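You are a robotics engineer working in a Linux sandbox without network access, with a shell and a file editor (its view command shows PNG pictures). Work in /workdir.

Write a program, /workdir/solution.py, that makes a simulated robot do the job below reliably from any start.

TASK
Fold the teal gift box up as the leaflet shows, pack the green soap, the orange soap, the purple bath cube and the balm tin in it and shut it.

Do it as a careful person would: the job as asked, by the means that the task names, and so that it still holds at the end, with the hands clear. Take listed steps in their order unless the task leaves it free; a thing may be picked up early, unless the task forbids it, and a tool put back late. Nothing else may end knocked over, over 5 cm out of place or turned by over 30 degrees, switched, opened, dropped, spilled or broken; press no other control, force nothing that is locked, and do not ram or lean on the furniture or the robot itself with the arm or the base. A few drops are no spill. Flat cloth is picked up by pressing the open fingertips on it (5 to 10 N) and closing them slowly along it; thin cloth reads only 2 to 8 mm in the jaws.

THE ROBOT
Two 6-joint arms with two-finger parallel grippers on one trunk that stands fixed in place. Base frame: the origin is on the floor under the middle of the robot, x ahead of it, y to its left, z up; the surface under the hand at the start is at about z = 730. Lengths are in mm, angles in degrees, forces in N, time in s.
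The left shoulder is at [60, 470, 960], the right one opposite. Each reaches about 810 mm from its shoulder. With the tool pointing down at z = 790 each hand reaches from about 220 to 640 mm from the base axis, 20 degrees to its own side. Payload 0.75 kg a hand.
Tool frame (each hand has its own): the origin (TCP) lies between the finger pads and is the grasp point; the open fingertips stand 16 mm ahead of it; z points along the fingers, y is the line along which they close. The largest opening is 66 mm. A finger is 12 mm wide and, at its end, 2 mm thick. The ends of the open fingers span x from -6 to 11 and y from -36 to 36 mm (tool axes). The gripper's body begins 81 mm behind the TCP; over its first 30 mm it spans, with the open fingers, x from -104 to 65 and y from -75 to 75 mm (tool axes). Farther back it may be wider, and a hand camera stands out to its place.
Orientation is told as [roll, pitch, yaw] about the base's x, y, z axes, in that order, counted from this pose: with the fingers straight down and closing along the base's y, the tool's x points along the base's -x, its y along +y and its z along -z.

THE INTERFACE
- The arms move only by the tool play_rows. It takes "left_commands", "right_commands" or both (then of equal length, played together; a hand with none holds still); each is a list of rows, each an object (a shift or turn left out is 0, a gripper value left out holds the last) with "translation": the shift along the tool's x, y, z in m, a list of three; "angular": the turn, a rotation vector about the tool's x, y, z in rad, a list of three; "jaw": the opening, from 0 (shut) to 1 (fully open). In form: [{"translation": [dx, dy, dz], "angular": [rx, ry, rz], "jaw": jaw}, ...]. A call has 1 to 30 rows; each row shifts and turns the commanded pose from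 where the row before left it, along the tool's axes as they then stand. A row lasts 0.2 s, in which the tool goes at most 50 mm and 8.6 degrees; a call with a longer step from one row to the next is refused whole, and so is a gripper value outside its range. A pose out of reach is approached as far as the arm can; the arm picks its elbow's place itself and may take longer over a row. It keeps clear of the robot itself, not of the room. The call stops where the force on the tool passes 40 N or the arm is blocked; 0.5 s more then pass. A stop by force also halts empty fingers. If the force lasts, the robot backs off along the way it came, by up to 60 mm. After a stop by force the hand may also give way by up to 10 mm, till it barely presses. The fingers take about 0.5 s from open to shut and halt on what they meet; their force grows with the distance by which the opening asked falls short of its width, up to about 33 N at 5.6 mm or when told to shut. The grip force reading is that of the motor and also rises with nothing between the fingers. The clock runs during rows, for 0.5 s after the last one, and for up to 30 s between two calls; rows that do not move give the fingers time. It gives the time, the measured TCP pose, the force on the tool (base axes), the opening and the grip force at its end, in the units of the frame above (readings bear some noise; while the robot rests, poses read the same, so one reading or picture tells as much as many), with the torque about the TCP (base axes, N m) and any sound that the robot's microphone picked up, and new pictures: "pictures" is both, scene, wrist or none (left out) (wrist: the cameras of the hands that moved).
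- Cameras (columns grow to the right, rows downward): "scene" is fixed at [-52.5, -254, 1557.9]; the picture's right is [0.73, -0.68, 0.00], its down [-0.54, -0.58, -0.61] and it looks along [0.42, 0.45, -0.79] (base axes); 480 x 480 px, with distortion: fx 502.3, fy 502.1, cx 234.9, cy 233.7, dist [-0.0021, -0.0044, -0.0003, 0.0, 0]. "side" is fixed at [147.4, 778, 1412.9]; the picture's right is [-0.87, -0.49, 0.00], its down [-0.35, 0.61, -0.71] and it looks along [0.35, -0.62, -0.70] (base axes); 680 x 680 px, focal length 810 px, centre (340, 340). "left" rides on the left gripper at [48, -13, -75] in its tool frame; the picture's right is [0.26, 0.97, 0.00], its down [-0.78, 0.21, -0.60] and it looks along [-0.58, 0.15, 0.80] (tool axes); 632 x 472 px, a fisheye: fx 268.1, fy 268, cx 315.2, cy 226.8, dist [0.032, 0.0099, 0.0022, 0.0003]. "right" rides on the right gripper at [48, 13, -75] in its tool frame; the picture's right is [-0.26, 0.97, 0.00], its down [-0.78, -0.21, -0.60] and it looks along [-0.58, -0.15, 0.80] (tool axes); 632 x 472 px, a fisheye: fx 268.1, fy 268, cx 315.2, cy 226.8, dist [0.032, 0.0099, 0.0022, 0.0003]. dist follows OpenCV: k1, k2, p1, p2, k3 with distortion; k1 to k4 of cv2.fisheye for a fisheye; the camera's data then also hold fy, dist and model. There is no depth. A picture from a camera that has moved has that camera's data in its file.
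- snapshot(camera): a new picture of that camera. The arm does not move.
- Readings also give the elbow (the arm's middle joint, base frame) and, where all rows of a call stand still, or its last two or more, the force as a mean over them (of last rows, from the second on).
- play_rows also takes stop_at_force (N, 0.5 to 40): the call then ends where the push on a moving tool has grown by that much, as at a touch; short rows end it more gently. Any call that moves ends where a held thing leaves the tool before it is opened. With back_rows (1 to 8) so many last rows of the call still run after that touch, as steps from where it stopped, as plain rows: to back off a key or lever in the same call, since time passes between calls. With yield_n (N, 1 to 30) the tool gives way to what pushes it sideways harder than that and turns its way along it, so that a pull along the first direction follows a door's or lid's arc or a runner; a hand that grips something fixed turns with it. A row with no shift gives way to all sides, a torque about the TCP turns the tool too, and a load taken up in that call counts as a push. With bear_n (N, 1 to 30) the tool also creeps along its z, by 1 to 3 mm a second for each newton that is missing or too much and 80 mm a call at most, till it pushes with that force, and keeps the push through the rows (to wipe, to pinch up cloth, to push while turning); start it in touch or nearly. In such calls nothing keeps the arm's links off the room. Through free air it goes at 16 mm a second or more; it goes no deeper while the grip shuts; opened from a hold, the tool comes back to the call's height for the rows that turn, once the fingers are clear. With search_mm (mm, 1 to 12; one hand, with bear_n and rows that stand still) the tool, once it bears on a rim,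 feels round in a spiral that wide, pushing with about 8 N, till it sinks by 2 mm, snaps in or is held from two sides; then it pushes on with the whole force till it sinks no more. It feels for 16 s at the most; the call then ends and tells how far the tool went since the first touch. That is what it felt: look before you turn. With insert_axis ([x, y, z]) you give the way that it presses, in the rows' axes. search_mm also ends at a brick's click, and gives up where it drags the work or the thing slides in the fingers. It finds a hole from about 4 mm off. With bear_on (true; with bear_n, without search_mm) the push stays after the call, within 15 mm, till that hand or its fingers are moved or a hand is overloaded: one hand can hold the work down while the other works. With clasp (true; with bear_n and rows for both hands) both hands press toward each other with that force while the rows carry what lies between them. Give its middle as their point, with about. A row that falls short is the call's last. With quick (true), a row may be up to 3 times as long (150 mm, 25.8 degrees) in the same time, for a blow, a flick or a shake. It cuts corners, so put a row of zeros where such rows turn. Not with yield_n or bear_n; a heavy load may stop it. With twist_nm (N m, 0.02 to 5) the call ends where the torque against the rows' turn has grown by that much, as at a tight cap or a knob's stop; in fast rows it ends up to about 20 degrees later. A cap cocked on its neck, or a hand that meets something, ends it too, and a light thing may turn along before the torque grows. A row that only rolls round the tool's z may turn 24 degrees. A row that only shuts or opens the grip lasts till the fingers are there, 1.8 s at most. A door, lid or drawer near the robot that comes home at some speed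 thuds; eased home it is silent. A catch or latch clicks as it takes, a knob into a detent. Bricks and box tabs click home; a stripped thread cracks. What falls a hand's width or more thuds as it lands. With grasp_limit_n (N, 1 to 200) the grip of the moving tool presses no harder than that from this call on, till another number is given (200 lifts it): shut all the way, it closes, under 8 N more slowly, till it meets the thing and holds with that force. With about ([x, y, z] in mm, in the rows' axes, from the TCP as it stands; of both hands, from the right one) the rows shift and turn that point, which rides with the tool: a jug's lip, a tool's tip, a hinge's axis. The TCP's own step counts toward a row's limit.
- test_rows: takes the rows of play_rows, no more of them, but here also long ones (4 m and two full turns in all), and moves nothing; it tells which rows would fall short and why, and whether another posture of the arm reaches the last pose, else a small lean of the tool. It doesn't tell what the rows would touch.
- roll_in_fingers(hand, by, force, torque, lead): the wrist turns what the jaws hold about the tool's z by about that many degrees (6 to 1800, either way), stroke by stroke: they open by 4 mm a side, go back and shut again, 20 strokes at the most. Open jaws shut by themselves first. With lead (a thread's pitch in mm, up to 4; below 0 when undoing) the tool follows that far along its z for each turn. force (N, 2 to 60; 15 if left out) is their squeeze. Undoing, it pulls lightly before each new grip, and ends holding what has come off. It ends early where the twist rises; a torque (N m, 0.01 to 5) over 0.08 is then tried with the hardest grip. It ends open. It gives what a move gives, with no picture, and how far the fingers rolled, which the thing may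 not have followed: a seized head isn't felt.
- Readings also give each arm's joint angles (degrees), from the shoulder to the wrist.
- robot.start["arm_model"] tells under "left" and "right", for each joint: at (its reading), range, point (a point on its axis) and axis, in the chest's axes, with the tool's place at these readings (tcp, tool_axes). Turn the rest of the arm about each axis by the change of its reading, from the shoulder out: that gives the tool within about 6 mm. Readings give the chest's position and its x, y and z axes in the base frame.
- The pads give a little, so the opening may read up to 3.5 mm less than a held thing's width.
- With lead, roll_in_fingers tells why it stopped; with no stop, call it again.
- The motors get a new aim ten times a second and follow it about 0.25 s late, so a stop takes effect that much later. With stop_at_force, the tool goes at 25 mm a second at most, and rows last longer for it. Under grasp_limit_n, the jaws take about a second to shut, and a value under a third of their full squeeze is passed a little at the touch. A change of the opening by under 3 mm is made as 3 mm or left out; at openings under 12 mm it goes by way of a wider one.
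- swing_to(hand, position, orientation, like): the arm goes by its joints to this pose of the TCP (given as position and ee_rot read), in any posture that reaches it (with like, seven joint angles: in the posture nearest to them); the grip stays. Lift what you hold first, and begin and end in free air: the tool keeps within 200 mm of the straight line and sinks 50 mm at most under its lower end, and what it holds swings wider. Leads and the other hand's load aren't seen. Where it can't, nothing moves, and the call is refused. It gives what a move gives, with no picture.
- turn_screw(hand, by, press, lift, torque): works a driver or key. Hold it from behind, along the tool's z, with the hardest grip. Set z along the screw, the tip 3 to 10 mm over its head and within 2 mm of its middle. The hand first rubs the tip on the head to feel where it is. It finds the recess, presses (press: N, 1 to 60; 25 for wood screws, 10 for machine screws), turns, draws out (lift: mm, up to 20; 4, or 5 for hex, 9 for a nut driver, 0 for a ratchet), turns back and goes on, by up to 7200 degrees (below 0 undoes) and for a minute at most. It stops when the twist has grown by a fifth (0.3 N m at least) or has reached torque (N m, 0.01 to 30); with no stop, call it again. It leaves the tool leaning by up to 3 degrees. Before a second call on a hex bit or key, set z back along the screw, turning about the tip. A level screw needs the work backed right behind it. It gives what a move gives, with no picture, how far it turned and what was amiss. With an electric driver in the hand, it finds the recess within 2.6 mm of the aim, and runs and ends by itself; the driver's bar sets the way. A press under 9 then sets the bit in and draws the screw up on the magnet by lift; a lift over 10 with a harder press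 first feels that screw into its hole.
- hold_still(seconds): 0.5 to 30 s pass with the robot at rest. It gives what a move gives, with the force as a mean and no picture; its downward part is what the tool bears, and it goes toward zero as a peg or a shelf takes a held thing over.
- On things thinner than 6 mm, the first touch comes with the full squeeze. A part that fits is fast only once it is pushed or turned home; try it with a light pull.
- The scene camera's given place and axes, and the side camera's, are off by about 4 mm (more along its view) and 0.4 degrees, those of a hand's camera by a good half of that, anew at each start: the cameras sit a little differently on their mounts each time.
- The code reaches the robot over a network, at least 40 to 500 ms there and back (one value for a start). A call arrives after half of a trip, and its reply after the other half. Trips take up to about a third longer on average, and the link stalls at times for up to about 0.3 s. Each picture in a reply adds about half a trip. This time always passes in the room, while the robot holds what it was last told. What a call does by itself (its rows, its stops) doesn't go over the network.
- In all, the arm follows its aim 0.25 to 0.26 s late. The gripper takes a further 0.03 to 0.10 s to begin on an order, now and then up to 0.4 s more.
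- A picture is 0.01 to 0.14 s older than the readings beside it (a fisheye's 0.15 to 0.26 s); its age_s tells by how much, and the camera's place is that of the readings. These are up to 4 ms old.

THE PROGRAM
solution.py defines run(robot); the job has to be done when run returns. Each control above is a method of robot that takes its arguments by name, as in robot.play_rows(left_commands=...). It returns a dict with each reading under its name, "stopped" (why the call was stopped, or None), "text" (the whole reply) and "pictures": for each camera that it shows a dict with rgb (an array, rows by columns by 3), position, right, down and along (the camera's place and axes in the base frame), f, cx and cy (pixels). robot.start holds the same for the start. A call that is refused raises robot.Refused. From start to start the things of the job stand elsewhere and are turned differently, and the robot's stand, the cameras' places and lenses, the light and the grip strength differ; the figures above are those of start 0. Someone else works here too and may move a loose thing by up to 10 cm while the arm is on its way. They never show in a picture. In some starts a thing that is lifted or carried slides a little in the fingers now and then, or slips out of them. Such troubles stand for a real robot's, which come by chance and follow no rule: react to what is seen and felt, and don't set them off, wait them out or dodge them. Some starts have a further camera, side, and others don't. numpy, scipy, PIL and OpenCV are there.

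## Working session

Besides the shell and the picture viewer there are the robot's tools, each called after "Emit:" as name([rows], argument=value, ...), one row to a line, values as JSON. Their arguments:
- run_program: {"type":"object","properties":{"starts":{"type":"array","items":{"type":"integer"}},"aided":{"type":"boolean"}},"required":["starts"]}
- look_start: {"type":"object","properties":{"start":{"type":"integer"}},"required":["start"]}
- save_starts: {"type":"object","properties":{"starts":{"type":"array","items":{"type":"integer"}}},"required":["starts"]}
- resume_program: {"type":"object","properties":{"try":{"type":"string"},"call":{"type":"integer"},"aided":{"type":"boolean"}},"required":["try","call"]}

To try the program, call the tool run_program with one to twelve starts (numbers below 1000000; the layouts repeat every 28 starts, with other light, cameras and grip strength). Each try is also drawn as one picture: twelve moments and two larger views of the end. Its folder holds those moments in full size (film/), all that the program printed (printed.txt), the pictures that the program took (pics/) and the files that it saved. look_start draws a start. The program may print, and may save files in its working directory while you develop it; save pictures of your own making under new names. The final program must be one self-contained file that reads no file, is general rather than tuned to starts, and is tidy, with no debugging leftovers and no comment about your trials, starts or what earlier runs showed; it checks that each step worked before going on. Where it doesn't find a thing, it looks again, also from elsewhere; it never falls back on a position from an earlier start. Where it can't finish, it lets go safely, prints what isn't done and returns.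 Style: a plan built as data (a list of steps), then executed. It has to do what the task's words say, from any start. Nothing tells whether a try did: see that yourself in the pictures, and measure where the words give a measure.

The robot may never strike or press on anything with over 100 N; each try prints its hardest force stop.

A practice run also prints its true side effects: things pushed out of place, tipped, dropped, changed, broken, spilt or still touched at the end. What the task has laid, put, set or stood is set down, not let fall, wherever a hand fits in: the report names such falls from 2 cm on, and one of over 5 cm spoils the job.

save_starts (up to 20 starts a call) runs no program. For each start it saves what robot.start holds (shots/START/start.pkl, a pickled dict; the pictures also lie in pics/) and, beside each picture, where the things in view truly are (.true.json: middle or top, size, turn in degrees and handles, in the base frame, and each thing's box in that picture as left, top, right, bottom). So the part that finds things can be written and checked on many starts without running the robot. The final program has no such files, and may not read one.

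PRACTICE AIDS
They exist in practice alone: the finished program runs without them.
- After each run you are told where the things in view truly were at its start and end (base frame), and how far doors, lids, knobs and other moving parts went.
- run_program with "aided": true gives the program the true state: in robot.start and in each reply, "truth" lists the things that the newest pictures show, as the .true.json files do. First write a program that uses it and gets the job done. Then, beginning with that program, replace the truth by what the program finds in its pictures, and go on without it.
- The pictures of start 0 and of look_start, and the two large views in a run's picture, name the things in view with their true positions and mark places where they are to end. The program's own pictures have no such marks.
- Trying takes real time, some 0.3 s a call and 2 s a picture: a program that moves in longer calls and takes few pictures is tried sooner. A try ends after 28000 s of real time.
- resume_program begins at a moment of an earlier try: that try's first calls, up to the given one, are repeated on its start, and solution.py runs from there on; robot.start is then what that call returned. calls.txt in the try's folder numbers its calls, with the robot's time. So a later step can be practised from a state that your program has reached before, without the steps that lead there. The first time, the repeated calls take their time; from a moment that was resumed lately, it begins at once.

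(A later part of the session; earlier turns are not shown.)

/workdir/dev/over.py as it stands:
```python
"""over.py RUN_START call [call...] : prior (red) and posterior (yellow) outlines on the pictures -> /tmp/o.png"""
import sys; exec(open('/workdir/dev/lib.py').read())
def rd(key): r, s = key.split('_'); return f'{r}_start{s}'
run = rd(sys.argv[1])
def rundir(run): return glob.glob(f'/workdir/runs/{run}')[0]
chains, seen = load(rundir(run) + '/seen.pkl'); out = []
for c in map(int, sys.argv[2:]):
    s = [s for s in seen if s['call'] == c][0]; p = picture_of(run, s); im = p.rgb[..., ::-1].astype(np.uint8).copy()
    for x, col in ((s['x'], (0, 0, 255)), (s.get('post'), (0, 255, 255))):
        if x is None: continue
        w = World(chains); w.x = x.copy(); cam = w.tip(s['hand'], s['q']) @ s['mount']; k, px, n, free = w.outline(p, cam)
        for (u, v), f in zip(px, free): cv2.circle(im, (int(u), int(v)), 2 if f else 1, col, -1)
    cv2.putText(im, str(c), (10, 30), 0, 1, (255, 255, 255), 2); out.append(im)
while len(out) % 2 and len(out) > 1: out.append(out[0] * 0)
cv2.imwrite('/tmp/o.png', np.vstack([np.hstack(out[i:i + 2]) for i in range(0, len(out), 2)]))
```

```bash
cd /workdir; for s in 18 21; do awk '/## raise the back/{f=1} /## pack the purple/{f=0} f' runs/054_start$s/trace.txt | grep -E 'film|look|raise_back:17' | cut -c1-150 | tail -22 | sed 's/raise_back>//' | grep -v hold_front; done
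```

```text
525 t1074    look l approach:1107 0.56 LOST rbe=87 lbe=86 flap=55 rlw=95 llw=91 @343 118 0 moved[0. 0. 0.] err[ 3.8 -3.8  0.2] TILT4
527 t1078 L raise_back:1708 4 [ 87 183  30][ 0 42 90] e[-1  0  0] F[-8  2  5] w40.1
528 t1078    film raise_back:1708 flap=55 rlw=94 ([339.0, 122.0, 735.0], 0.0, 4)
530 t1084 L raise_back:1714 7 [ 89 157  86][ 0 15 90] e[ 1  5 -1] F[-1  5 -6] w1.4
531 t1084    film raise_back:1714 lid=5 flap=51 ([339.0, 122.0, 736.0], 0.0, 5)
532 t1087 L raise_back:1714 7 [ 90 102 124][  0 -11  90] e[3 5 2] F[-7 11  3] w1.4
533 t1087    film raise_back:1714 lid=6 flap=45 ([339.0, 121.0, 735.0], -1.0, 4)
534 t1089 L raise_back:1714 7 [ 89  34 128][ -1 -37  91] e[2 2 4] F[-12  18   2] w1.4
535 t1089    film raise_back:1714 flap=40 ([339.0, 121.0, 734.0], -1.0, 3)
537 t1096 L raise_back:1716 7 [ 86 117 112][ 0 -1 90] e[-1 -3  0] F[10 -8 -3] w1.4
538 t1096    film raise_back:1716 lid=8 flap=40 ([338.0, 121.0, 733.0], 1.0, 2)
540 t1100 L raise_back:1718 2 [ 86 119 166][ 0  0 90] e[-1 -1 -1] F[ 0  0 -6] w26.2
541 t1100    film raise_back:1718 flap=44 ([338.0, 121.0, 733.0], 1.0, 2)
546 t1112    look l inspect:1089 0.79  rbe=87 lbe=86/89 bw=38 flap=55/44 rlw=92/90 llw=91 @343 117 1 moved[-0.1 -1.4  0.7] err[ 4.7 -2.2 -0
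548 t1118    look l inspect:1089 0.61  rbe=87 lbe=86/89 bw=37 flap=55/44~30 rlw=91 llw=91 @343 117 1 moved[ 0.3  0.5 -0. ] err[ 5.  -1.7 -0
550 t1122    look l inspect:1089 0.87  rbe=87 lbe=86/89 bw=37 flap=43 rlw=90 llw=91 @342 117 1 moved[-0.5  0.1 -0.1] err[ 4.4 -1.6 -0.2]
571 t1173    look l pack:1995 0.78  rbe=87 lbe=86/89 bw=37 flap=42 rlw=90 llw=91 @344 117 1 moved[ 1.7 -0.8 -0.1] err[ 6.1 -2.5 -0.3]
597 t1148    look l approach:1107 0.45 LOST rbe=87 lbe=86 flap=54 rlw=93 llw=97 @345 118 1 moved[0. 0. 0.] err[ 1.8 -2.7  1.6] TILT7
599 t1152 L raise_back:1708 4 [ 86 183  29][ 0 42 90] e[-1  0 -1] F[-10   2   5] w40.0
600 t1152    film raise_back:1708 lbe=86 wt=95 iw=84 flap=53 rlw=92 ([343.0, 121.0, 738.0], -1.0, 7)
602 t1158 L raise_back:1714 7 [ 90 159  87][ 0 15 90] e[3 7 0] F[ 0  4 -5] w1.2
603 t1158    film raise_back:1714 rbe=86 wt=95 iw=84 flap=51 ([343.0, 119.0, 740.0], -1.0, 9)
604 t1160 L raise_back:1714 7 [ 92 101 123][ -1 -11  90] e[4 4 1] F[-7 11  1] w1.4
605 t1160    film raise_back:1714 wt=95 iw=84 flap=42 ([344.0, 117.0, 737.0], -2.0, 6)
606 t1162 L raise_back:1714 7 [ 89  36 127][  0 -37  91] e[2 4 3] F[-16  21   2] w1.2
607 t1162    film raise_back:1714 wt=95 iw=84 flap=29 ([344.0, 117.0, 737.0], -2.0, 6)
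609 t1169 L raise_back:1716 7 [ 87 116 113][ 0 -1 90] e[-1 -4  1] F[10 -9 -3] w1.2
610 t1169    film raise_back:1716 wt=95 iw=84 lid=6 flap=28 ([342.0, 118.0, 736.0], 0.0, 4)
612 t1172 L raise_back:1718 2 [ 86 120 166][ 0 -1 90] e[-2  1 -1] F[-2  1 -6] w26.4
613 t1172    film raise_back:1718 wt=95 iw=84 flap=42 ([342.0, 118.0, 736.0], 0.0, 5)
618 t1183    look l inspect:1089 0.83  rbe=87 lbe=86 bw=38 flap=54/43 rlw=91 llw=97/94 @343 117 2 moved[-1.5 -1.1  1. ] err[1.2 3.2 0.6] MI
620 t1188    look l inspect:1089 0.73  rbe=87 lbe=86 bw=38 flap=54/43~30 rlw=91 llw=97/94 @344 117 2 moved[ 0.9 -0.5  0.2] err[2.2 2.7 0.8]
622 t1192    look l inspect:1089 0.91  rbe=87 lbe=86 bw=38 flap=42 rlw=90 llw=96/94 @344 116 2 moved[ 0.2 -0.2 -0.2] err[2.4 2.5 0.6]
643 t1240    look r pack:1995 0.82  rbe=87 lbe=86 bw=38 flap=41 rlw=90 llw=96 @342 114 2 moved[-2.4 -2.6 -0. ] err[-0.  -0.1  0.6]
658 t1271    look l pack:1995 0.68  rbe=87 lbe=86 bw=38 flap=41 rlw=90 llw=96 @345 115 1 moved[ 2.7  0.7 -0.2] err[3.7 0.6 0.4]
```

```bash
cd /workdir; grep 'push_lid:1766' runs/055_start18/trace.txt; python3 dev/over.py 055_18 681; ls runs/055_start18/pics | grep side.png | tr '\n' ' '
```

```text
681 t1390    look l shut_lid>tuck_flap>push_lid:1766 0.68  rbe=87 lbe=86 bw=88 lid=51/49 flap=43/45 rlw=90 llw=91 @341 181 1 moved[ 0.2 -2.3 -0.3] err[ 4.7 -2.5 -0.5]
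725_side.png 728_side.png 730_side.png 734_side.png 736_side.png 738_side.png 740_side.png 742_side.png 745_side.png 749_side.png 751_side.png 753_side.png 755_side.png 757_side.png 759_side.png 761_side.png 763_side.png 766_side.png 
```

View /tmp/o.png

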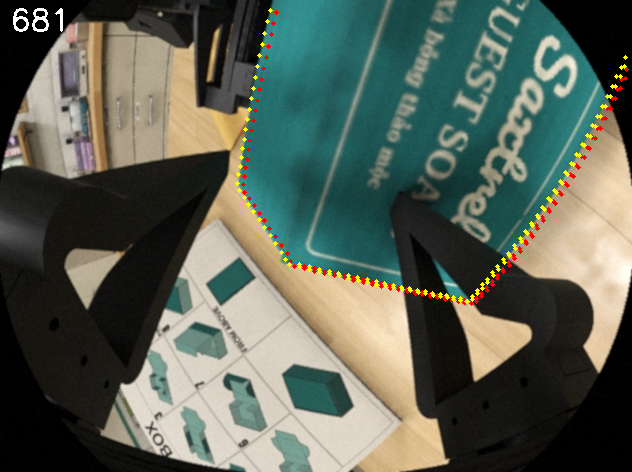

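```bash
cd /workdir; wc -l src/*.py; cp -r src dev/src_055; cat src/h_folding.py
```

```text
  160 src/a_geometry.py
  100 src/b_blank.py
  105 src/c_picture.py
  263 src/d_world.py
  310 src/e_motion.py
   76 src/f_survey.py
  271 src/g_handling.py
  537 src/h_folding.py
  199 src/i_packing.py
   72 src/z_plan.py
 2093 total
LIFTED = 17.0  # From this angle on a finger gets behind a panel.
FRONT, LID = ("front wall", "wall top", "inner wall"), ("back wall", "lid", "lid flap")
LID_PLACE, LID_SPAN = 40.0, 34.0  # Where a finger guides the lid: from the lid's middle line and from its end.


def spring_back(angle):
    """Where a crease comes to rest after it has been held at an angle."""
    return 0.59 * angle - 2


def lever_stance(rig, panel):
    """How the jaws take a panel for levering: its crease, the free edge, the inner tip's distance, the opening and the tilt."""
    world = rig.world
    crease, angle = world.crease(panel), world.angle(panel)
    if panel == "inner wall":
        crease, angle = world.box() @ CREASE[INDEX[panel]], angle + 1.1 * world.angle("wall top")
    _, out, top = polar(LENGTH[panel], max(angle, 0))
    play = 4.5 if top < 2 else 6.0
    back = min(OPEN - out - play, 10 if top < 2 else 30)
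    return crease, top, back, back + out + play, np.clip(0.6 * top - 2.7, -1.5, 2.5)


def planted(crease, lean, back, width, roll, z=CARD / 2):
    """Jaws across a crease, rolled over their inner fingertip, which stands back from it on the card."""
    return crease @ over(-back, z + 2 * sin(max(roll, 0)), *lean, roll, width)


def lever(rig, panel):
    """Raises a low panel with one fingertip planted inside its crease and the other behind its free edge.

    The jaws roll over the planted tip.
    """
    world, length, roll = rig.world, LENGTH[panel], 46.0

    def rolling(lean):
        crease, _, back, opening, _ = lever_stance(rig, panel)
        return [planted(crease, lean, back, opening, r) for r in np.linspace(0, roll, 5)]

    def hovering(height=None):
        crease, top, back, opening, tilt = lever_stance(rig, panel)
        return planted(crease, lean, back, opening, tilt, 6 if height is None else top + height)

    lean = rig.easiest(LEFT, {lean: cost + 70 * rig.stances[panel, lean[0]] for lean, cost in LEANS.items()}, rolling)
    approach(rig, LEFT, lambda: hovering(25), lever_stance(rig, panel)[3])
    rig.move(LEFT, hovering(25), jaw=lever_stance(rig, panel)[3], grasp_limit_n=200)
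    rig.settle(LEFT, hovering, 2, look=True)
    crease, top, back, opening, tilt = lever_stance(rig, panel)
    flat, inner, at = top < 2, 1 if lean[0] else -1, partial(planted, crease, lean, back)
    if flat:
        tilt += (0, -1, 1)[rig.stances[panel, lean[0]] % 3]
        rig.stances[panel, lean[0]] += 1
    finger = 0 if flat else inner * opening / 2
    rig.move(LEFT, at(opening, tilt), step=2, jaw=opening, push=-2 * Z, finger=finger)
    rig.stay(LEFT, hold=1, push=-14 * Z, finger=finger)
    snug = np.sqrt(length ** 2 - top ** 2) + back - 4
    rig.stay(LEFT, jaw=snug, hold=0, grasp_limit_n=14 if flat else 7, push=-14 * Z, finger=finger)
    rolls, firm = np.r_[tilt, steps(tilt, 22, 1.8), steps(22, roll, 4)], 19 if top < 5 else 14
    presses = np.interp(rolls, (0, 8, 20, 34), (14, firm, firm, 11))
    contact = max(top - opening * sin(tilt), 1) + back * sin(rolls)
    gaps = np.maximum(np.sqrt((length ** 2 - contact ** 2).clip(0)) + back * cos(rolls), back / cos(roll) + 5)
    world.loosen(7, 2.5)
    world.expect(panel, max(world.angle(panel), 8) + 6, 14)
    rig.follow(LEFT, list(map(at, gaps, rolls)), jaw=gaps - 12,
               push=-np.outer(presses, Z), finger=inner * gaps[-1] / 2, grasp_limit_n=8)
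    widths = steps(gaps[-1], OPEN, 14)
    easing = [at(w, roll - 10 * (k + 1) / len(widths), 6) for k, w in enumerate(widths)]
    rig.follow(LEFT, [at(gaps[-1], roll, 2), at(gaps[-1], roll, 4)] + easing, jaw=[None, None, *widths], grasp_limit_n=200)
    rig.release(LEFT, OPEN)
    rig.move(LEFT, shift(*-5 * crease[:3, 1]) @ at(OPEN, roll / 2, length + 20))


def overbend(rig, panel, angle):
    """Presses a standing panel down toward its parent with one fingertip, while the other is planted on the parent."""
    world, length, before = rig.world, LENGTH[panel], rig.world.angle(panel)
    out = length * max(cos(before), 0) + 8
    back = min(OPEN - out, 50)

    def pressing(a):
        """The opening and the roll that put the outer fingertip on the panel at this angle."""
        _, y, z = back * Y + polar(0.59 * back, a) + polar(CARD / 2, a - 90)
        return np.hypot(y, z), np.degrees(np.arctan2(z, y))

    def standing(z):
        return planted(world.crease(panel), lean, back, back + out, 4, z)

    way = [*np.linspace((back + out, 4), pressing(100), 7), *map(pressing, steps(100, angle, 7))]
    lean = rig.easiest(LEFT, LEANS, lambda lean: [planted(world.crease(panel), lean, back, *stage) for stage in way[::3] + way[-1:]])
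    approach(rig, LEFT, lambda: standing(length + 20), back + out)
    rig.move(LEFT, standing(length + 20), jaw=back + out, grasp_limit_n=200)
    rig.settle(LEFT, lambda: standing(8))
    poses, widths = [planted(world.crease(panel), lean, back, *stage) for stage in way], [width for width, _ in way]
    inner = 1 if lean[0] else -1
    rig.move(LEFT, poses[0], step=2, push=-2 * Z, finger=inner * widths[0] / 2)
    world.loosen(6, 2.5)
    world.attempt(panel, max(before, spring_back(angle)), 7)
    rig.follow(LEFT, poses, jaw=widths, push=-12 * Z, finger=inner * widths[-1] / 2, grasp_limit_n=20, hold=2)
    rig.wait(5)
    rig.follow(LEFT, poses[-2:3:-1], jaw=widths[-2:3:-1], push=-4 * Z, finger=inner * widths[-1] / 2, grasp_limit_n=200)
    rig.follow(LEFT, [shift(z=z) @ poses[4] for z in (2, 4, 7)])
    rig.release(LEFT, widths[4])
    rig.move(LEFT, standing(length + 20))


def bend(rig, panel, angle):
    """Pinches a raised panel and holds it overbent for a while."""
    world = rig.world
    flip, pitch = rig.easiest(LEFT, LEANS, lambda lean: [
        world.crease(panel) @ pose for pose in [over(30, 5, *lean)] +
        [turn(X, a) @ over(0, 32, *lean) for a in np.linspace(0, angle - 90, 6)]])
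    before = world.angle(panel)
    grip, crease = pinch(rig, panel, flip, pitch), world.crease(panel)
    world.loosen(7, 2.5)
    world.attempt(panel, max(before, spring_back(angle)), 10)
    rig.follow(LEFT, [crease @ turn(X, a) @ grip for a in steps(0, angle - 90, 5)], push=-2 * Z, hold=1)
    rig.wait(5)
    rig.follow(LEFT, [crease @ turn(X, a) @ grip for a in steps(angle - 90, 2, 8)])
    rig.release(LEFT, 24 if angle > 130 else OPEN)
    rig.withdraw(LEFT)


def lift_a_side(rig):
    """Levers up a side, so that the blank can be taken by it; if none is well placed, slides the blank first."""
    now = rig.world.x[BOX]
    moves = vec(*product(range(-100, 101, 20), range(-100, 101, 20), [0]))
    bother = sum(crowding(rig, footprint(rig), now + share * moves) for share in (0.5, 1)) / 4
    costs = []
    for side in SIDES:
        points = apply(CREASE[INDEX[side]], [(0, LENGTH[side], 0), (0, -150, 0)])
        costs.append(strain(rig, on_table(points, now + moves)).max(1) + 0.5 * crowding(rig, points[:1], now + moves) + bother
                     + 0.05 * norm(moves) + 6 * moves.any(1) - 0.3 * rig.world.angle(side))
    side, choice = np.unravel_index(np.argmin(costs), np.shape(costs))
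    if moves[choice].any():
        slide(rig, moves[choice])
    else:
        lever(rig, SIDES[side])
    inspect(rig)


def stand_up(rig, panel, rest, station):
    """One stroke toward leaving a panel standing at about the angle rest."""
    make_room(rig, station)
    angle, needed = rig.world.angle(panel), (rest + 2) / 0.59
    if angle < LIFTED:
        lever(rig, panel)
    elif angle < 68:
        bend(rig, panel, min(needed, 147))
    else:
        overbend(rig, panel, needed + 2)
    inspect(rig)


def turn_ear(rig, ear):
    """Pinches an ear from above and swings it in, well past square."""
    world, side, hinge = rig.world, PANELS[ear][0], CREASE[INDEX[ear]]
    right, back = np.sign(hinge[:2, 3])

    def at(angle, depth=20.0, level=True):
        grip = frame([right * back * Y, -back * Z, -right * X], (right * (143.5 - depth), back * 90.2, 0))
        pose, foot = world.panels()[INDEX[side]] @ turn(hinge[:3, 0], angle, hinge[:3, 3]) @ grip, world.crease(side)
        tilted = turn(foot[:3, 0], 84 - world.angle(side), foot[:3, 3]) @ pose
        return tilted if level else frame(tilted[:3, :3].T, pose[:3, 3])

    approach(rig, LEFT, lambda: at(world.angle(ear), -25, False), 26)
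    start = world.angle(ear)
    rig.postures(LEFT, [at(a) for a in steps(start, 152, 7)])
    rig.move(LEFT, at(start, -5, False))
    rig.settle(LEFT, lambda: at(start, level=False))
    grip_card(rig, LEFT)
    world.attempt(ear, 84, 12)
    world.doubt(3, side)
    world.loosen(2.5, 1.5)
    rig.follow(LEFT, [at(a) for a in steps(start, 152, 7)], hold=1)
    rig.wait(5)
    rig.follow(LEFT, [at(a) for a in steps(152, 88, 8)])
    rig.release(LEFT, 22)
    rig.move(LEFT, at(88, -30))


def turn_ears(rig, ears, x):
    """Swings ears in while the right hand holds the blank down by its inner wall, at x."""
    world = rig.world
    make_room(rig, "ears")
    if world.looks[RIGHT] < 3:
        acquaint_right(rig)
    places = {lean: tool(x, -161, CARD / 2, 0, -9 * (lean > 25), -lean) for lean in range(21, 52, 5)}
    lean = rig.easiest(RIGHT, {lean: 4 * abs(lean - 31) for lean in places},
                       lambda lean: [shift(z=z) @ world.box() @ places[lean] for z in (42, 0)])
    hold(rig, RIGHT, places[lean], 13, height=70)
    for ear in ears:
        if world.angle(ear) < 76:
            turn_ear(rig, ear)
    rig.withdraw(RIGHT, height=70)
    hover(rig, LEFT, world.x[:2], 170, 90)
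    if not rig.look(LEFT) or rig.share < SURE or world.unsure():
        inspect(rig)


def at_front(rig, u, z, roll, lean=4.0, opening=0.0):
    """The right hand at the front wall, rolled toward its shoulder; its outer fingertip is u inside the crease, z over it."""
    return rig.world.box() @ tool(-25, u - 59.6, z, 0, lean, -roll) @ shift(y=opening / 2)


def hold_base(rig):
    hold(rig, LEFT, tool(0, 25, CARD / 2, 90, 0, 26), 11, above=75, height=120)


def start_front(rig):
    """Lifts the front wall part way by the inner wall, while the left hand holds the base."""
    world = rig.world

    def at(angle, out=33.0):
        slope = 55 + 0.12 * angle
        _, y, z = polar(53.9, angle) + polar(4.9, angle + 3) + polar(out, slope)
        return at_front(rig, -y, z, 90 - slope, 2)

    hold_base(rig)
    start = world.angle("front wall")
    approach(rig, RIGHT, lambda: at(start, 90), 64)
    rig.move(RIGHT, at(start, 55))
    rig.settle(RIGHT, lambda: at(start))
    grip_card(rig, RIGHT)
    world.expect("front wall", 18, 9)
    world.expect("wall top", 3, 2)
    world.expect("inner wall", max(world.angle("inner wall"), 22), 9)
    world.loosen(4, 1.5)
    rig.follow(RIGHT, [at(a) for a in steps(start, 55, 7)], push=3 * Z, hold=1)
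    rig.wait(4)
    rig.follow(RIGHT, [at(a) for a in steps(55, 30, 8)])
    rig.release(RIGHT, 30)
    rig.move(RIGHT, at(30, 80), jaw=OPEN)
    rig.withdraw(LEFT, height=130)


def curl(rig):
    """Overbends the inner wall toward the base, so that it stays about square to the front wall."""
    world = rig.world

    def at(slope, flip, least, depth=22.0):
        wall = np.interp(slope, (105, 135), (world.angle("front wall"), 2))
        _, y, z = polar(53.9, wall) + polar(4.9, wall + 8) + polar(53 - depth, slope)
        return world.crease("front wall") @ over(y, z, flip, 0, max(slope, least) - 90)

    def slope():
        return sum(map(world.angle, FRONT))

    stance = rig.easiest(LEFT, {(flip, least): 12 * least for flip in (0, 180) for least in (70, 76, 82, 88)}, lambda stance: [
        at(slope(), *stance, -20), *(at(a, *stance) for a in np.linspace(slope(), 145, 5))])
    approach(rig, LEFT, lambda: at(slope(), *stance, -20), 48, 120)
    rig.settle(LEFT, lambda: at(slope(), *stance))
    grip_card(rig, LEFT)
    there, back = steps(slope(), 145, 5), steps(145, 110, 6)
    world.attempt("inner wall", 72, 12)
    world.doubt(6, "front wall")
    world.loosen(6, 2.5)
    rig.follow(LEFT, [at(a, *stance) for a in there], push=-Z, hold=1)
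    rig.wait(5)
    rig.follow(LEFT, [at(a, *stance) for a in back])
    rig.release(LEFT, 22)
    rig.follow(LEFT, line(rig.goal(LEFT), at(110, *stance, -25)))
    rig.withdraw(LEFT, height=140)


def roll_over(rig):
    """The right hand pushes the front wall up, reaches over it and draws the inner wall down against it."""
    world, inward, wide, upright = rig.world, rig.world.box()[:3, 1], 50.0, 77.0

    def upper(u, z, opening=0.0):
        roll = np.interp(z, (8, 24), (32, 44))
        return at_front(rig, u - opening * cos(roll), z - opening * sin(roll), roll, 4, opening)

    def ridge(angle):
        return -58 * cos(angle), 58 * sin(angle)

    def outside(z, angle):
        return -z * cos(angle) / sin(angle) - CARD / 2

    def drawing(slope):
        """The outer finger rests on the front wall and the upper one on the inner wall, which is at this slope."""
        angle, out = np.interp(slope, (-60, -10), (86, upright)), np.interp(slope, (-70, -30, 0, 30), (31, 32, 35, 42))
        roll, lean = np.interp(slope, (-70, -30, 0), (20, 34, 44)), np.interp(slope, (-70, 0), (-20, 4))
        u, z = ridge(angle) + (polar(out, slope) + polar(2, slope + 90))[1:]
        low = 25.0
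        for _ in range(4):
            opening = (u - outside(low, angle)) / cos(roll)
            low = z - opening * sin(roll)
        return at_front(rig, outside(low, angle), low, roll, lean, opening), opening

    hold_base(rig)
    approach(rig, RIGHT, lambda: upper(-110, 70), OPEN, 110)
    rig.stay(RIGHT, jaw=0, hold=0, grasp_limit_n=200)
    start = min(world.angle("front wall"), upright - 10)
    u, low = ridge(start)[0], max(ridge(start)[1] - 12, 8)
    rig.move(RIGHT, upper(u - 40, low + 20))
    rig.settle(RIGHT, lambda: upper(u - 22, low))
    for panel, angle, spread in zip(FRONT, (60, 15, 85), (25, 12, 20)):
        world.expect(panel, angle, spread)
    world.doubt(4, *SIDES)
    angles = steps(start, upright - 5, 4)
    widths = [np.clip(1.6 * (a - 38), 0, wide) * (a > 45.5) for a in angles]
    rig.move(RIGHT, upper(u - 4, low), step=6)
    rig.follow(RIGHT, [upper(ridge(a)[0] - 1, max(low, ridge(a)[1] - 10), w) for a, w in zip(angles, widths)],
               jaw=widths, push=inward)
    crossing = vec((-19, 52, 58), (-19, 60, 64), (-17, 65, 66), (-11, 70, 66), (-2, 74, 66), (7, 77, 64), (13, 78, 60), (18, 79, 54))
    rig.follow(RIGHT, [upper(*point) for point in crossing], jaw=crossing[:, 2], hold=1)
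    for slopes in np.array_split(steps(35, -68, 5), 4):
        poses, widths = zip(*map(drawing, slopes))
        rig.follow(RIGHT, poses, jaw=widths, push=-2 * Z, hold=1)
        rig.check_place(RIGHT, 11)
    rig.stay(RIGHT, jaw=0, hold=2)
    rig.withdraw(LEFT)
    if not 3 < rig.arms[RIGHT].width < 10:
        raise Failed("the inner wall wasn't caught")
    pull = np.clip(world.x[1] - 150, 0, 70)
    while pull > 0 and crowding(rig, vec(*[(x, -60 - pull, 0) for x in range(-90, 91, 30)]), world.x[None, BOX])[0] > 8:
        pull -= 5
    rig.move(RIGHT, shift(*-pull * inward) @ rig.goal(RIGHT), step=8, push=-2 * Z, hold=1)
    world.put(shift(*-pull * inward) @ world.box(), 5, 2)
    rig.move(RIGHT, clamp(rig, -20), swing=3, push=-3 * Z, hold=2)


def clamp(rig, lean, z=24.0, opening=6.0):
    """The right hand astride the rolled wall, as upright as its reach allows."""
    def at(roll):
        return at_front(rig, 2.25 - opening / 2, z, roll, lean, opening)

    return at(rig.easiest(RIGHT, {roll: 12 * roll for roll in range(3, 25, 3)}, lambda roll: [at(roll)]))


def clamp_again(rig):
    """Takes the rolled wall between the right fingers from above."""
    approach(rig, RIGHT, lambda: shift(*10 * rig.world.box()[:3, 1]) @ clamp(rig, -20, 85, 50), 50)
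    rig.settle(RIGHT, lambda: shift(*14 * rig.world.box()[:3, 1]) @ clamp(rig, -20, 24, 50))
    rig.move(RIGHT, clamp(rig, -20), step=5, jaw=0, hold=3)


def press_tabs(rig):
    """With the inner wall held in lightly, one left fingertip presses the wall's top until the tabs click home."""
    world = rig.world
    for panel, angle in zip(FRONT, (90, 55, 125)):
        world.expect(panel, angle, 2)
    for panel in NAMES[1:5]:
        world.expect(panel, 89, 1)
    rig.stay(RIGHT, jaw=12, hold=1)
    rig.move(RIGHT, turn(world.box()[:3, 1], -11, rig.goal(RIGHT)[:3, 3]) @ rig.goal(RIGHT), swing=3)
    rig.stay(RIGHT, jaw=0, hold=4, grasp_limit_n=5, push=-Z)
    place = tool(72, -56, 54, 90, 8, 18) @ shift(y=-34)
    world.loosen(4, 2)
    approach(rig, LEFT, lambda: world.box() @ shift(10, 30, 40) @ place, OPEN, 150)
    rig.settle(LEFT, lambda: world.box() @ shift(z=12) @ place, 2)
    for force in (8, 14, 20, 25, 28):
        rig.move(LEFT, world.box() @ place, push=-force * Z, finger=34, hold=4)
        if rig.clicks > 1:
            break
    rig.release(RIGHT, 24)
    rig.move(LEFT, shift(z=5) @ rig.tip(LEFT), step=3)
    rig.move(LEFT, shift(0, 40, 50) @ rig.goal(LEFT))
    rig.withdraw(RIGHT)
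    world.loosen(5, 2)
    if rig.clicks:
        world.lock(*NAMES[1:5], *FRONT)
    for panel, angle, spread in zip(FRONT, (75, 35, 100), (20, 12, 15)):
        world.expect(panel, angle, spread)


def fold_front(rig):
    """One stroke toward a front wall that is up, rolled over and locked."""
    wall, top, inner = map(rig.world.angle, FRONT)
    if wall + top + inner < LIFTED + 1:
        lever(rig, "inner wall")
    elif wall > 75:
        clamp_again(rig)
        press_tabs(rig)
    else:
        make_room(rig, "front")
        if wall < 13:
            start_front(rig)
        elif top + inner < 62:
            curl(rig)
        else:
            rig.clicks = 0
            roll_over(rig)
            press_tabs(rig)
    inspect(rig)


def hold_front(rig, x, lean):
    """The right hand's open fingers lie across the top of the front wall, on both sides of x, and hold the box down."""
    hold(rig, RIGHT, tool(x, -41, 54.5, 90, 0, -lean), 12, jaw=OPEN)


def swing_lid(rig, there, back):
    """Leads the back wall and the lid by a wing to one pair of angles, holds them there and eases off to another pair."""
    world = rig.world

    def at(angles, out=0.0):
        swing = turn(X, angles[0], 59.6 * Y) @ turn(X, angles[1], 113.5 * Y)
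        return world.box() @ swing @ tool(87.3, 183, 30, 90, 0, 42 + sum(angles) / 9) @ shift(z=-out)

    def way(first, last):
        return [at(angles) for angles in np.linspace(first, last, int(np.abs(np.subtract(last, first)).max() / 5) + 2)[1:]]

    start = [world.angle(panel) for panel in LID[:2]]
    rig.postures(LEFT, [at(start, 50), *way(start, there)])
    hold_front(rig, -10, 62)
    approach(rig, LEFT, lambda: at(start, 50), 40, max(110, world.height() + 50))
    rig.settle(LEFT, lambda: at(start, 22))
    rig.move(LEFT, at(start), step=8, hold=1)
    grip_card(rig, LEFT, 12)
    world.attempt("back wall", 38, 14)
    world.attempt("lid", 0, 2)
    world.doubt(2, "right lid wing")
    world.loosen(4, 2)
    for poses in np.array_split(way(start, there), 3):
        rig.follow(LEFT, poses, hold=1)
    rig.wait(4)
    rig.follow(LEFT, way(there, back))
    rig.release(LEFT, 26)
    rig.move(LEFT, at(back, 55))
    rig.withdraw(RIGHT, 30)
    inspect(rig)


def raise_back(rig):
    """Swings the back wall and the lid upright; they stay about half way up."""
    make_room(rig, "packing")
    swing_lid(rig, (89, 0), (48, 0))


def astride(hinge, span, lid, roll, opening):
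    """The rear fingertip on the lid, at a span from its end; the jaws rolled forward from the lid's plane."""
    point = polar(LENGTH["lid"] - span, 90 + lid) + polar(CARD / 2, lid)
    return hinge @ shift(*point) @ turn(X, lid + roll - 90) @ shift(y=-opening / 2) @ DOWN


def lid_hinge(rig, back=90.0):
    return rig.world.box() @ shift(*vec(LID_PLACE, 59.6, 0) + polar(53.9, back))


def push_lid(rig):
    """Pushes the back wall up and the lid over from behind, opens the jaws across the lid's end and looks where that is.

    Gives the lid's hinge, the rear fingertip's span from the lid's end and the lid's angle from upright.
    """
    world = rig.world

    def behind(back, lid, off=0.0):
        slope = back + lid
        point = polar(np.interp(slope, (50, 80, 140), (105, 90, 77)), slope)
        point += polar(np.interp(slope, (40, 90, 140), (14, 3, 1)) + off, slope - 90)
        return lid_hinge(rig, back) @ tool(*point, 0, 0, np.interp(slope, (90, 140), (50, 44)))

    def expect(angles, spreads):
        for guess in zip(LID, angles, spreads):
            world.expect(*guess)

    back, lid, flap = map(world.angle, LID)
    rig.travel(LEFT, shift(*35 * world.box()[:3, 1]) @ behind(back, lid, 14), world.height() + 60, jaw=0)
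    rig.move(LEFT, behind(back, lid), step=10)
    try:
        world.loosen(3, 1.5)
        for poses in np.array_split([behind(a, lid) for a in steps(back, 90, 5)] + [behind(90, a) for a in steps(lid, 50, 5)], 3):
            rig.follow(LEFT, poses, hold=1)
            rig.check_place(RIGHT, 12)
        widths = steps(0, OPEN, 14)
        rig.follow(LEFT, [astride(lid_hinge(rig), LID_SPAN, 50, -4, w) for w in widths], jaw=widths, hold=2)
        expect((88, 52, flap), (2, 3, 4))
        rig.look(LEFT)
        hinge = lid_hinge(rig, world.angle("back wall"))
    finally:
        expect((52, 40, 50), (15, 18, 18))
    _, y, z = apply(inverse(hinge) @ rig.goal(LEFT), OPEN / 2 * Y)
    return hinge, LENGTH["lid"] - np.hypot(y, z), np.degrees(np.arctan2(-y, z)) + 0.5


def tuck_flap(rig):
    """Folds the lid's flap under between the left fingers, leads it in behind the front wall and presses the lid down."""
    make_room(rig, "shutting")
    hold_front(rig, LID_PLACE - 72, 68)
    hinge, span, lid = push_lid(rig)
    at, out = partial(astride, hinge, span), np.clip(1.1 * (63 - span), 18, 30)

    def folding(flap):
        """Roll and opening that put the front fingertip on the flap at this angle."""
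        _, along, under = span * Y + CARD / 2 * Z + polar(out, flap) + polar(CARD / 2, flap - 90)
        return np.degrees(np.arctan2(under, along)), min(np.hypot(along, under), OPEN)

    def led_in(stance):
        """Lowers the lid bit by bit; where the flap stands on the wall, raises it again."""
        for low in (58, 63, 67, 71, 75):
            rig.follow(LEFT, [at(a, *stance) for a in (low - 2, low)], hold=1)
            if (rig.tip(LEFT) - rig.goal(LEFT))[2, 3] > 6:
                rig.follow(LEFT, [at(a, *stance) for a in steps(low, 53, 4)])
                return False
        return True

    stances = [(roll, folding(37)[1]) for roll in steps(-4, folding(37)[0], 6)] + [*map(folding, steps(37, 118, 7))]
    rig.follow(LEFT, [at(lid, *stance) for stance in stances] + [at(53, *stances[-1])], jaw=[w for _, w in stances] + [None], hold=1)
    rig.withdraw(RIGHT, 110)
    rig.park(RIGHT)
    for flap in (118, 126, 134):
        roll, width = stance = folding(flap)
        rig.move(LEFT, at(53, *stance), jaw=width)
        if led_in(stance):
            break
    else:
        raise Failed("the lid's flap doesn't go in")
    rig.follow(LEFT, [at(75, r, width + 12) for r in steps(roll, -4, 6)], jaw=width + 12, hold=1)
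    rig.follow(LEFT, [at(a, -4, width + 12) for a in steps(75, 90, 3)], push=-3 * Z, hold=2)


def press_lid(rig):
    """Presses home a lid whose flap is in."""
    start, at = rig.world.angle("lid") - 15, partial(astride, lid_hinge(rig), LID_SPAN)
    rig.travel(LEFT, at(start, -4, 0), 130, jaw=0)
    rig.follow(LEFT, [at(a, -4, 0) for a in steps(start, 90, 3)], push=-6 * Z, hold=3)


def shut_lid(rig):
    """One stroke toward a shut lid; whether the box's inside still shows tells where to look for the lid."""
    world = rig.world
    if world.angle("back wall") > 80 and world.angle("lid") > 72:
        press_lid(rig)
    elif world.angle("lid") > 18:
        return swing_lid(rig, (42, -22), (42, 4))
    else:
        tuck_flap(rig)
    rig.withdraw(LEFT, height=215)
    rig.wait(4)
    hover(rig, LEFT, apply(world.box(), (0, -50, 0))[:2], 215)
    view = rig.view(LEFT)
    inside = apply(world.box(), np.stack(np.meshgrid(np.arange(-60, 61, 2), np.arange(-40, 41, 2), [0]), -1)[:, :, 0])
    bare = (from_above(view, view[0].card, TABLE + 40, inside[..., :2]) < 0).astype(np.uint8)
    covered = not cv2.erode(bare, np.ones((8, 8), np.uint8), borderValue=0).any()
    for panel, *guess in zip(LID, *((88, 85, 88), (2, 7, 3)) if covered else ((52, 48, 42), (10, 10, 12))):
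        world.expect(panel, *guess)
    world.loosen(8, 3)
    inspect(rig)
```

```bash
cd /workdir; cat src/a_geometry.py src/b_blank.py src/z_plan.py
```

```text
import re
import time
from collections import Counter
from functools import partial
from itertools import product

import cv2
import numpy as np
from scipy.spatial.transform import Rotation

X, Y, Z = np.eye(3)
TABLE = 730.0
HANDS = LEFT, RIGHT = "left", "right"


def vec(*values):
    return np.array(values, float)


def norm(v):
    return np.linalg.norm(v, axis=-1)


def sin(degrees):
    return np.sin(np.radians(degrees))


def cos(degrees):
    return np.cos(np.radians(degrees))


def polar(radius, degrees):
    """A point in the plane across the x axis, at an angle from y toward z."""
    return radius * vec(0, cos(degrees), sin(degrees))


def shift(x=0.0, y=0.0, z=0.0):
    pose = np.eye(4)
    pose[:3, 3] = x, y, z
    return pose


def turn(axis, degrees=None, about=None):
    """Rotation about an axis through a point; with no angle, the axis is a rotation vector in degrees."""
    size = float(np.linalg.norm(axis))
    pose = np.eye(4)
    if size < 1e-12:
        return pose
    x, y, z = np.asarray(axis, float) / size
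    angle = np.radians(size if degrees is None else degrees)
    cross = np.array([[0, -z, y], [z, 0, -x], [-y, x, 0]])
    pose[:3, :3] += np.sin(angle) * cross + (1 - np.cos(angle)) * cross @ cross
    if about is not None:
        pose[:3, 3] = about - pose[:3, :3] @ about
    return pose


def frame(axes, origin):
    """Pose from three nearly orthogonal axes and an origin."""
    u, _, v = np.linalg.svd(np.array(axes, float).T)
    pose = shift(*origin)
    pose[:3, :3] = u @ v
    return pose


def inverse(pose):
    out = np.eye(4)
    out[:3, :3] = pose[:3, :3].T
    out[:3, 3] = -pose[:3, :3].T @ pose[:3, 3]
    return out


def apply(pose, points):
    return np.asarray(points, float) @ pose[:3, :3].T + pose[:3, 3]


def difference(a, b):
    """Shift (mm) and rotation vector (degrees) that take pose a to pose b."""
    return b[:3, 3] - a[:3, 3], Rotation.from_matrix(b[:3, :3] @ a[:3, :3].T).as_rotvec(degrees=True)


def displaced(pose, move, spin=(0, 0, 0)):
    return shift(*move) @ turn(spin, about=pose[:3, 3]) @ pose


def line(a, b, step=30.0, swing=6.0):
    """Evenly spaced poses after a, up to b."""
    move, spin = difference(a, b)
    count = int(np.ceil(max(norm(move) / step, norm(spin) / swing, 1e-6)))
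    return [displaced(a, move * k / count, spin * k / count) for k in range(1, count + 1)]


def steps(first, last, size):
    """Evenly spaced values after first, up to last."""
    return np.linspace(first, last, int(np.ceil(max(abs(last - first) / size, 1e-6))) + 1)[1:]


def wrap(degrees):
    return (degrees + 180.0) % 360.0 - 180.0


DOWN = turn(Y, 180)
TIP = shift(3.5, 0, 16)
JOINTS = [0, 1, 3, 4, 5, 6]


def tool(x, y, z, yaw=0.0, lean_x=0.0, lean_y=0.0):
    """Fingertips at a point, pointing down, turned by yaw and with the wrist leaning toward x and y."""
    return shift(x, y, z) @ turn((-lean_y, lean_x, 0)) @ turn(Z, yaw) @ DOWN


class Chain:
    """Kinematics of one arm, from joint angles in degrees to the frame between the fingertips."""

    def __init__(self, model, chest):
        self.at = vec(*model["at"])[JOINTS]
        self.points = np.array(model["point"])[JOINTS] + chest
        self.axes = np.array(model["axis"])[JOINTS]
        self.axes /= norm(self.axes)[:, None]
        self.limits = np.array(model["range"])[JOINTS]
        self.tip = frame(model["tool_axes"], model["tcp"] + chest) @ TIP
        self.shoulder = self.points[1]

    def forward(self, q):
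        pose, points, axes = np.eye(4), [], []
        for point, axis, angle in zip(self.points, self.axes, q - self.at):
            points.append(apply(pose, point))
            axes.append(pose[:3, :3] @ axis)
            pose = pose @ turn(axis, angle, point)
        return pose @ self.tip, np.array(points), np.array(axes)

    def solve(self, goal, q=None):
        """Joint angles for a pose, near q or in the ordinary posture, and what is left of the distance."""
        fresh = q is None
        q = self.seed(goal) if fresh else q.copy()
        for _ in range(25):
            pose, points, axes = self.forward(q)
            move, spin = difference(pose, goal)
            error = np.r_[move, 3.5 * spin]
            if norm(error) < 0.02:
                break
            slope = np.hstack([np.radians(np.cross(axes, pose[:3, 3] - points)), 3.5 * axes]).T
            change = np.linalg.solve(slope.T @ slope + 0.006 * np.eye(6), slope.T @ error)
            q += change * min(1.0, 25.0 / np.abs(change).max())
        if fresh:
            q[5] = wrap(q[5])
        return q, norm(error)

    def seed(self, goal):
        q = vec(self.at[0], 35, 85, 0, 60, 0)
        now = self.forward(q)[0][:3, 3] - self.shoulder
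        wanted = apply(goal, (0, 0, -216)) - self.shoulder
        q[0] += self.axes[0, 2] * wrap(np.degrees(np.arctan2(wanted[1], wanted[0]) - np.arctan2(now[1], now[0])))
        pose, _, axes = self.forward(q)
        q[5] = np.degrees(np.arctan2(np.cross(pose[:3, 0], goal[:3, 0]) @ axes[5], pose[:3, 0] @ goal[:3, 0]))
        return q

    def margin(self, q):
        """Degrees left before the nearest joint limit or the wrist's straight posture."""
        return min((q - self.limits[:, 0]).min(), (self.limits[:, 1] - q).min(), q[4] - 10, q[2] - 16)
CARD = 1.5


def mirrored(outline):
    return [(-x, y) for x, y in outline][::-1]


def symmetric(outline):
    return outline + mirrored(outline)


SIDE = [(91, -57.2), (145, -57.2), (145, 57.2), (91, 57.2)]
BACK_EAR = [(93.7, 57.2), (143.5, 57.2), (143.5, 96), (133.5, 116.3), (93.7, 116.3)]
FRONT_EAR = [(x, -y) for x, y in BACK_EAR][::-1]
WING = [(87.3, 119), (96, 120.5), (105, 126.3), (115, 137), (125, 152.3), (134.5, 170.5), (134.5, 202.5), (87.3, 220.5)]

# The blank laid flat, seen from its inside: x along the base, y toward the lid.
# Each panel has its parent, a point on its crease, the crease's axis and its outline.
PANELS = {
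    "base": (None, (0, 0), (1, 0), symmetric([(91, -59.6), (91, 59.6)])),
    "right side": ("base", (91, 0), (0, -1), SIDE),
    "left side": ("base", (-91, 0), (0, 1), mirrored(SIDE)),
    "right front ear": ("right side", (118, -57.2), (-1, 0), FRONT_EAR),
    "left front ear": ("left side", (-118, -57.2), (-1, 0), mirrored(FRONT_EAR)),
    "right back ear": ("right side", (118, 57.2), (1, 0), BACK_EAR),
    "left back ear": ("left side", (-118, 57.2), (1, 0), mirrored(BACK_EAR)),
    "front wall": ("base", (0, -59.6), (-1, 0), symmetric([(91.5, -113.5), (91.5, -59.6)])),
    "wall top": ("front wall", (0, -113.5), (-1, 0), symmetric([(89, -118.4), (89, -113.5)])),
    "inner wall": ("wall top", (0, -118.4), (-1, 0), symmetric([(86, -171.5), (88.7, -118.4)])),
    "back wall": ("base", (0, 59.6), (1, 0), symmetric([(91, 59.6), (91, 113.5)])),
    "lid": ("back wall", (0, 113.5), (1, 0), symmetric([(87.3, 113.5), (87.3, 225.2)])),
    "lid flap": ("lid", (0, 225.2), (1, 0), symmetric([(83, 225.2), (72, 272)])),
    "right lid wing": ("lid", (87.3, 186.5), (0, -1), WING),
    "left lid wing": ("lid", (-87.3, 186.5), (0, 1), mirrored(WING)),
}
NAMES = list(PANELS)
INDEX = {name: i for i, name in enumerate(NAMES)}
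PARENT = [INDEX.get(PANELS[name][0]) for name in NAMES]
# A crease's frame has x along the crease, y toward the panel and z out of the parent's inside face.
CREASE = [frame([(*axis, 0), (-axis[1], axis[0], 0), Z], (*point, 0)) for _, point, axis, _ in PANELS.values()]

LENGTH = {name: apply(inverse(CREASE[INDEX[name]]), [(x, y, 0) for x, y in PANELS[name][3]])[:, 1].max() for name in NAMES}


def carried_by():
    """For each panel, which creases move it."""
    table = np.eye(len(NAMES), dtype=bool)
    for i in range(1, len(NAMES)):
        table[i] |= table[PARENT[i]]
    return table[:, 1:]


def borders():
    """Per panel its bounding lines; and points along all outlines, with their outward normals and panels."""
    lines = np.zeros((len(NAMES), 8, 3))
    lines[:, :, 2] = -1e3
    points, normals, owners = [], [], []
    for i, name in enumerate(NAMES):
        outline = np.array(PANELS[name][3], float)
        for j, (a, b) in enumerate(zip(outline, np.roll(outline, -1, 0))):
            normal = vec(b[1] - a[1], a[0] - b[0]) / norm(b - a)
            lines[i, j] = *normal, -normal @ a
            count = max(1, int(norm(b - a) / 5))
            for k in range(count):
                x, y = a + (b - a) * (k + 0.5) / count
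                if y < -171 and 30 < abs(x) < 71:
                    if not 37 < abs(x) < 64:
                        continue
                    y -= 2.3
                points.append((x, y, 0))
                normals.append((*normal, 0))
                owners.append(i)
    return lines, np.array(points), np.array(normals), np.array(owners)


CARRIED = carried_by()
BOUNDS, EDGE_POINTS, EDGE_NORMALS, EDGE_OWNERS = borders()


def placed_panels(base, angles):
    """For each panel, the pose that takes flat coordinates to the room."""
    poses = [base]
    for i in range(1, len(NAMES)):
        poses.append(poses[PARENT[i]] @ turn(CREASE[i][:3, 0], angles[i - 1], CREASE[i][:3, 3]))
    return np.array(poses)


def cast(poses, origin, rays, chosen=slice(None)):
    """How far along each ray each panel is met; infinite where it is missed."""
    poses, bounds = poses[chosen], BOUNDS[chosen]
    start = np.einsum("pji,pj->pi", poses[:, :3, :3], origin - poses[:, :3, 3])
    way = rays @ poses[:, :3, :3]
    depth = -start[:, None, 2] / np.where(np.abs(way[..., 2]) < 1e-9, 1e-9, way[..., 2])
    hit = start[:, None, :2] + depth[..., None] * way[..., :2]
    outside = (hit @ bounds[:, :, :2].transpose(0, 2, 1) + bounds[:, None, :, 2]).max(2)
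    return np.where((outside < 0) & (depth > 0), depth, np.inf)


def edge_points(poses):
    return np.einsum("nij,nj->ni", poses[EDGE_OWNERS, :3, :3], EDGE_POINTS) + poses[EDGE_OWNERS, :3, 3]
def at_least(angle, *panels):
    return lambda rig: all(rig.world.angle(panel) >= angle and panel not in rig.world.unsure() for panel in panels)


def build_plan():
    """The steps in their order: what each is, its stroke with arguments, its check, and how many strokes it may take."""
    ears, last_ear = ("left back ear", "right back ear", "right front ear"), ("left front ear",)
    return [
        ("find the blank", survey, (), lambda rig: rig.clearance is not None, 2),
        ("lift a side", lift_a_side, (), lambda rig: max(map(rig.world.angle, SIDES)) >= LIFTED, 12),
        *((f"stand up the {side}", stand_up, (side, 86, "sides"), at_least(81, side), 12) for side in SIDES),
        ("turn in three ears", turn_ears, (ears, -55), at_least(76, *ears), 4),
        ("turn in the last ear", turn_ears, (last_ear, 74), at_least(76, *last_ear), 4),
        ("roll the front wall over and lock it", fold_front, (), lambda rig: bool(rig.world.locked), 18),
        *((f"stand up the {wing}", stand_up, (wing, 91, "wings"), at_least(87.5, wing), 14)
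          for wing in ("right lid wing", "left lid wing")),
        ("stand up the lid flap", stand_up, ("lid flap", 55, "wings"), at_least(43, "lid flap"), 12),
        ("raise the back wall", raise_back, (), at_least(25, "back wall"), 3),
        *((f"pack the {item}", pack, (item,), lambda rig, item=item: item in rig.packed, 9) for item in SLOTS),
        ("shut the lid", shut_lid, (), at_least(84, "lid", "back wall"), 7),
    ]


def let_go(rig):
    """Opens any jaws that are down at the work and lifts them clear; a hand that holds the work down goes last."""
    for hand, arm in sorted(rig.arms.items(), key=lambda item: norm(item[1].push)):
        if rig.tip(hand)[2, 3] < TABLE + 150:
            arm.relax()
            rig.stay(hand, jaw=min(OPEN, arm.width + 18), hold=2, grasp_limit_n=200)
            rig.withdraw(hand, 25, 160)


def regain(rig):
    """After a stroke that went wrong: lets go, clears the hands away, the upper one first, and measures the box anew."""
    let_go(rig)
    for hand in sorted(HANDS, key=lambda hand: -rig.tip(hand)[2, 3]):
        rig.park(hand)
    if rig.clearance is not None:
        rig.troubled = True
        rig.world.loosen(8, 3)
        inspect(rig)


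def carry_out(rig, name, stroke, arguments, done, tries):
    """Repeats a step's stroke until its check holds; tells whether it does."""
    upset = False
    for left in range(tries, -1, -1):
        try:
            if upset:
                regain(rig)
            upset = False
            if done(rig):
                return True
            if left:
                stroke(rig, *arguments)
        except (Failed, rig.robot.Refused) as trouble:
            print(f"{name}: {trouble}")
            upset = True
    return False


def execute(rig, plan):
    for number, step in enumerate(plan):
        if not carry_out(rig, *step):
            let_go(rig)
            print("Not done:", "; ".join(name for name, *_ in plan[number:]))
            return
    print("The box is folded, packed and shut.")


def run(robot):
    execute(Rig(robot), build_plan())
```

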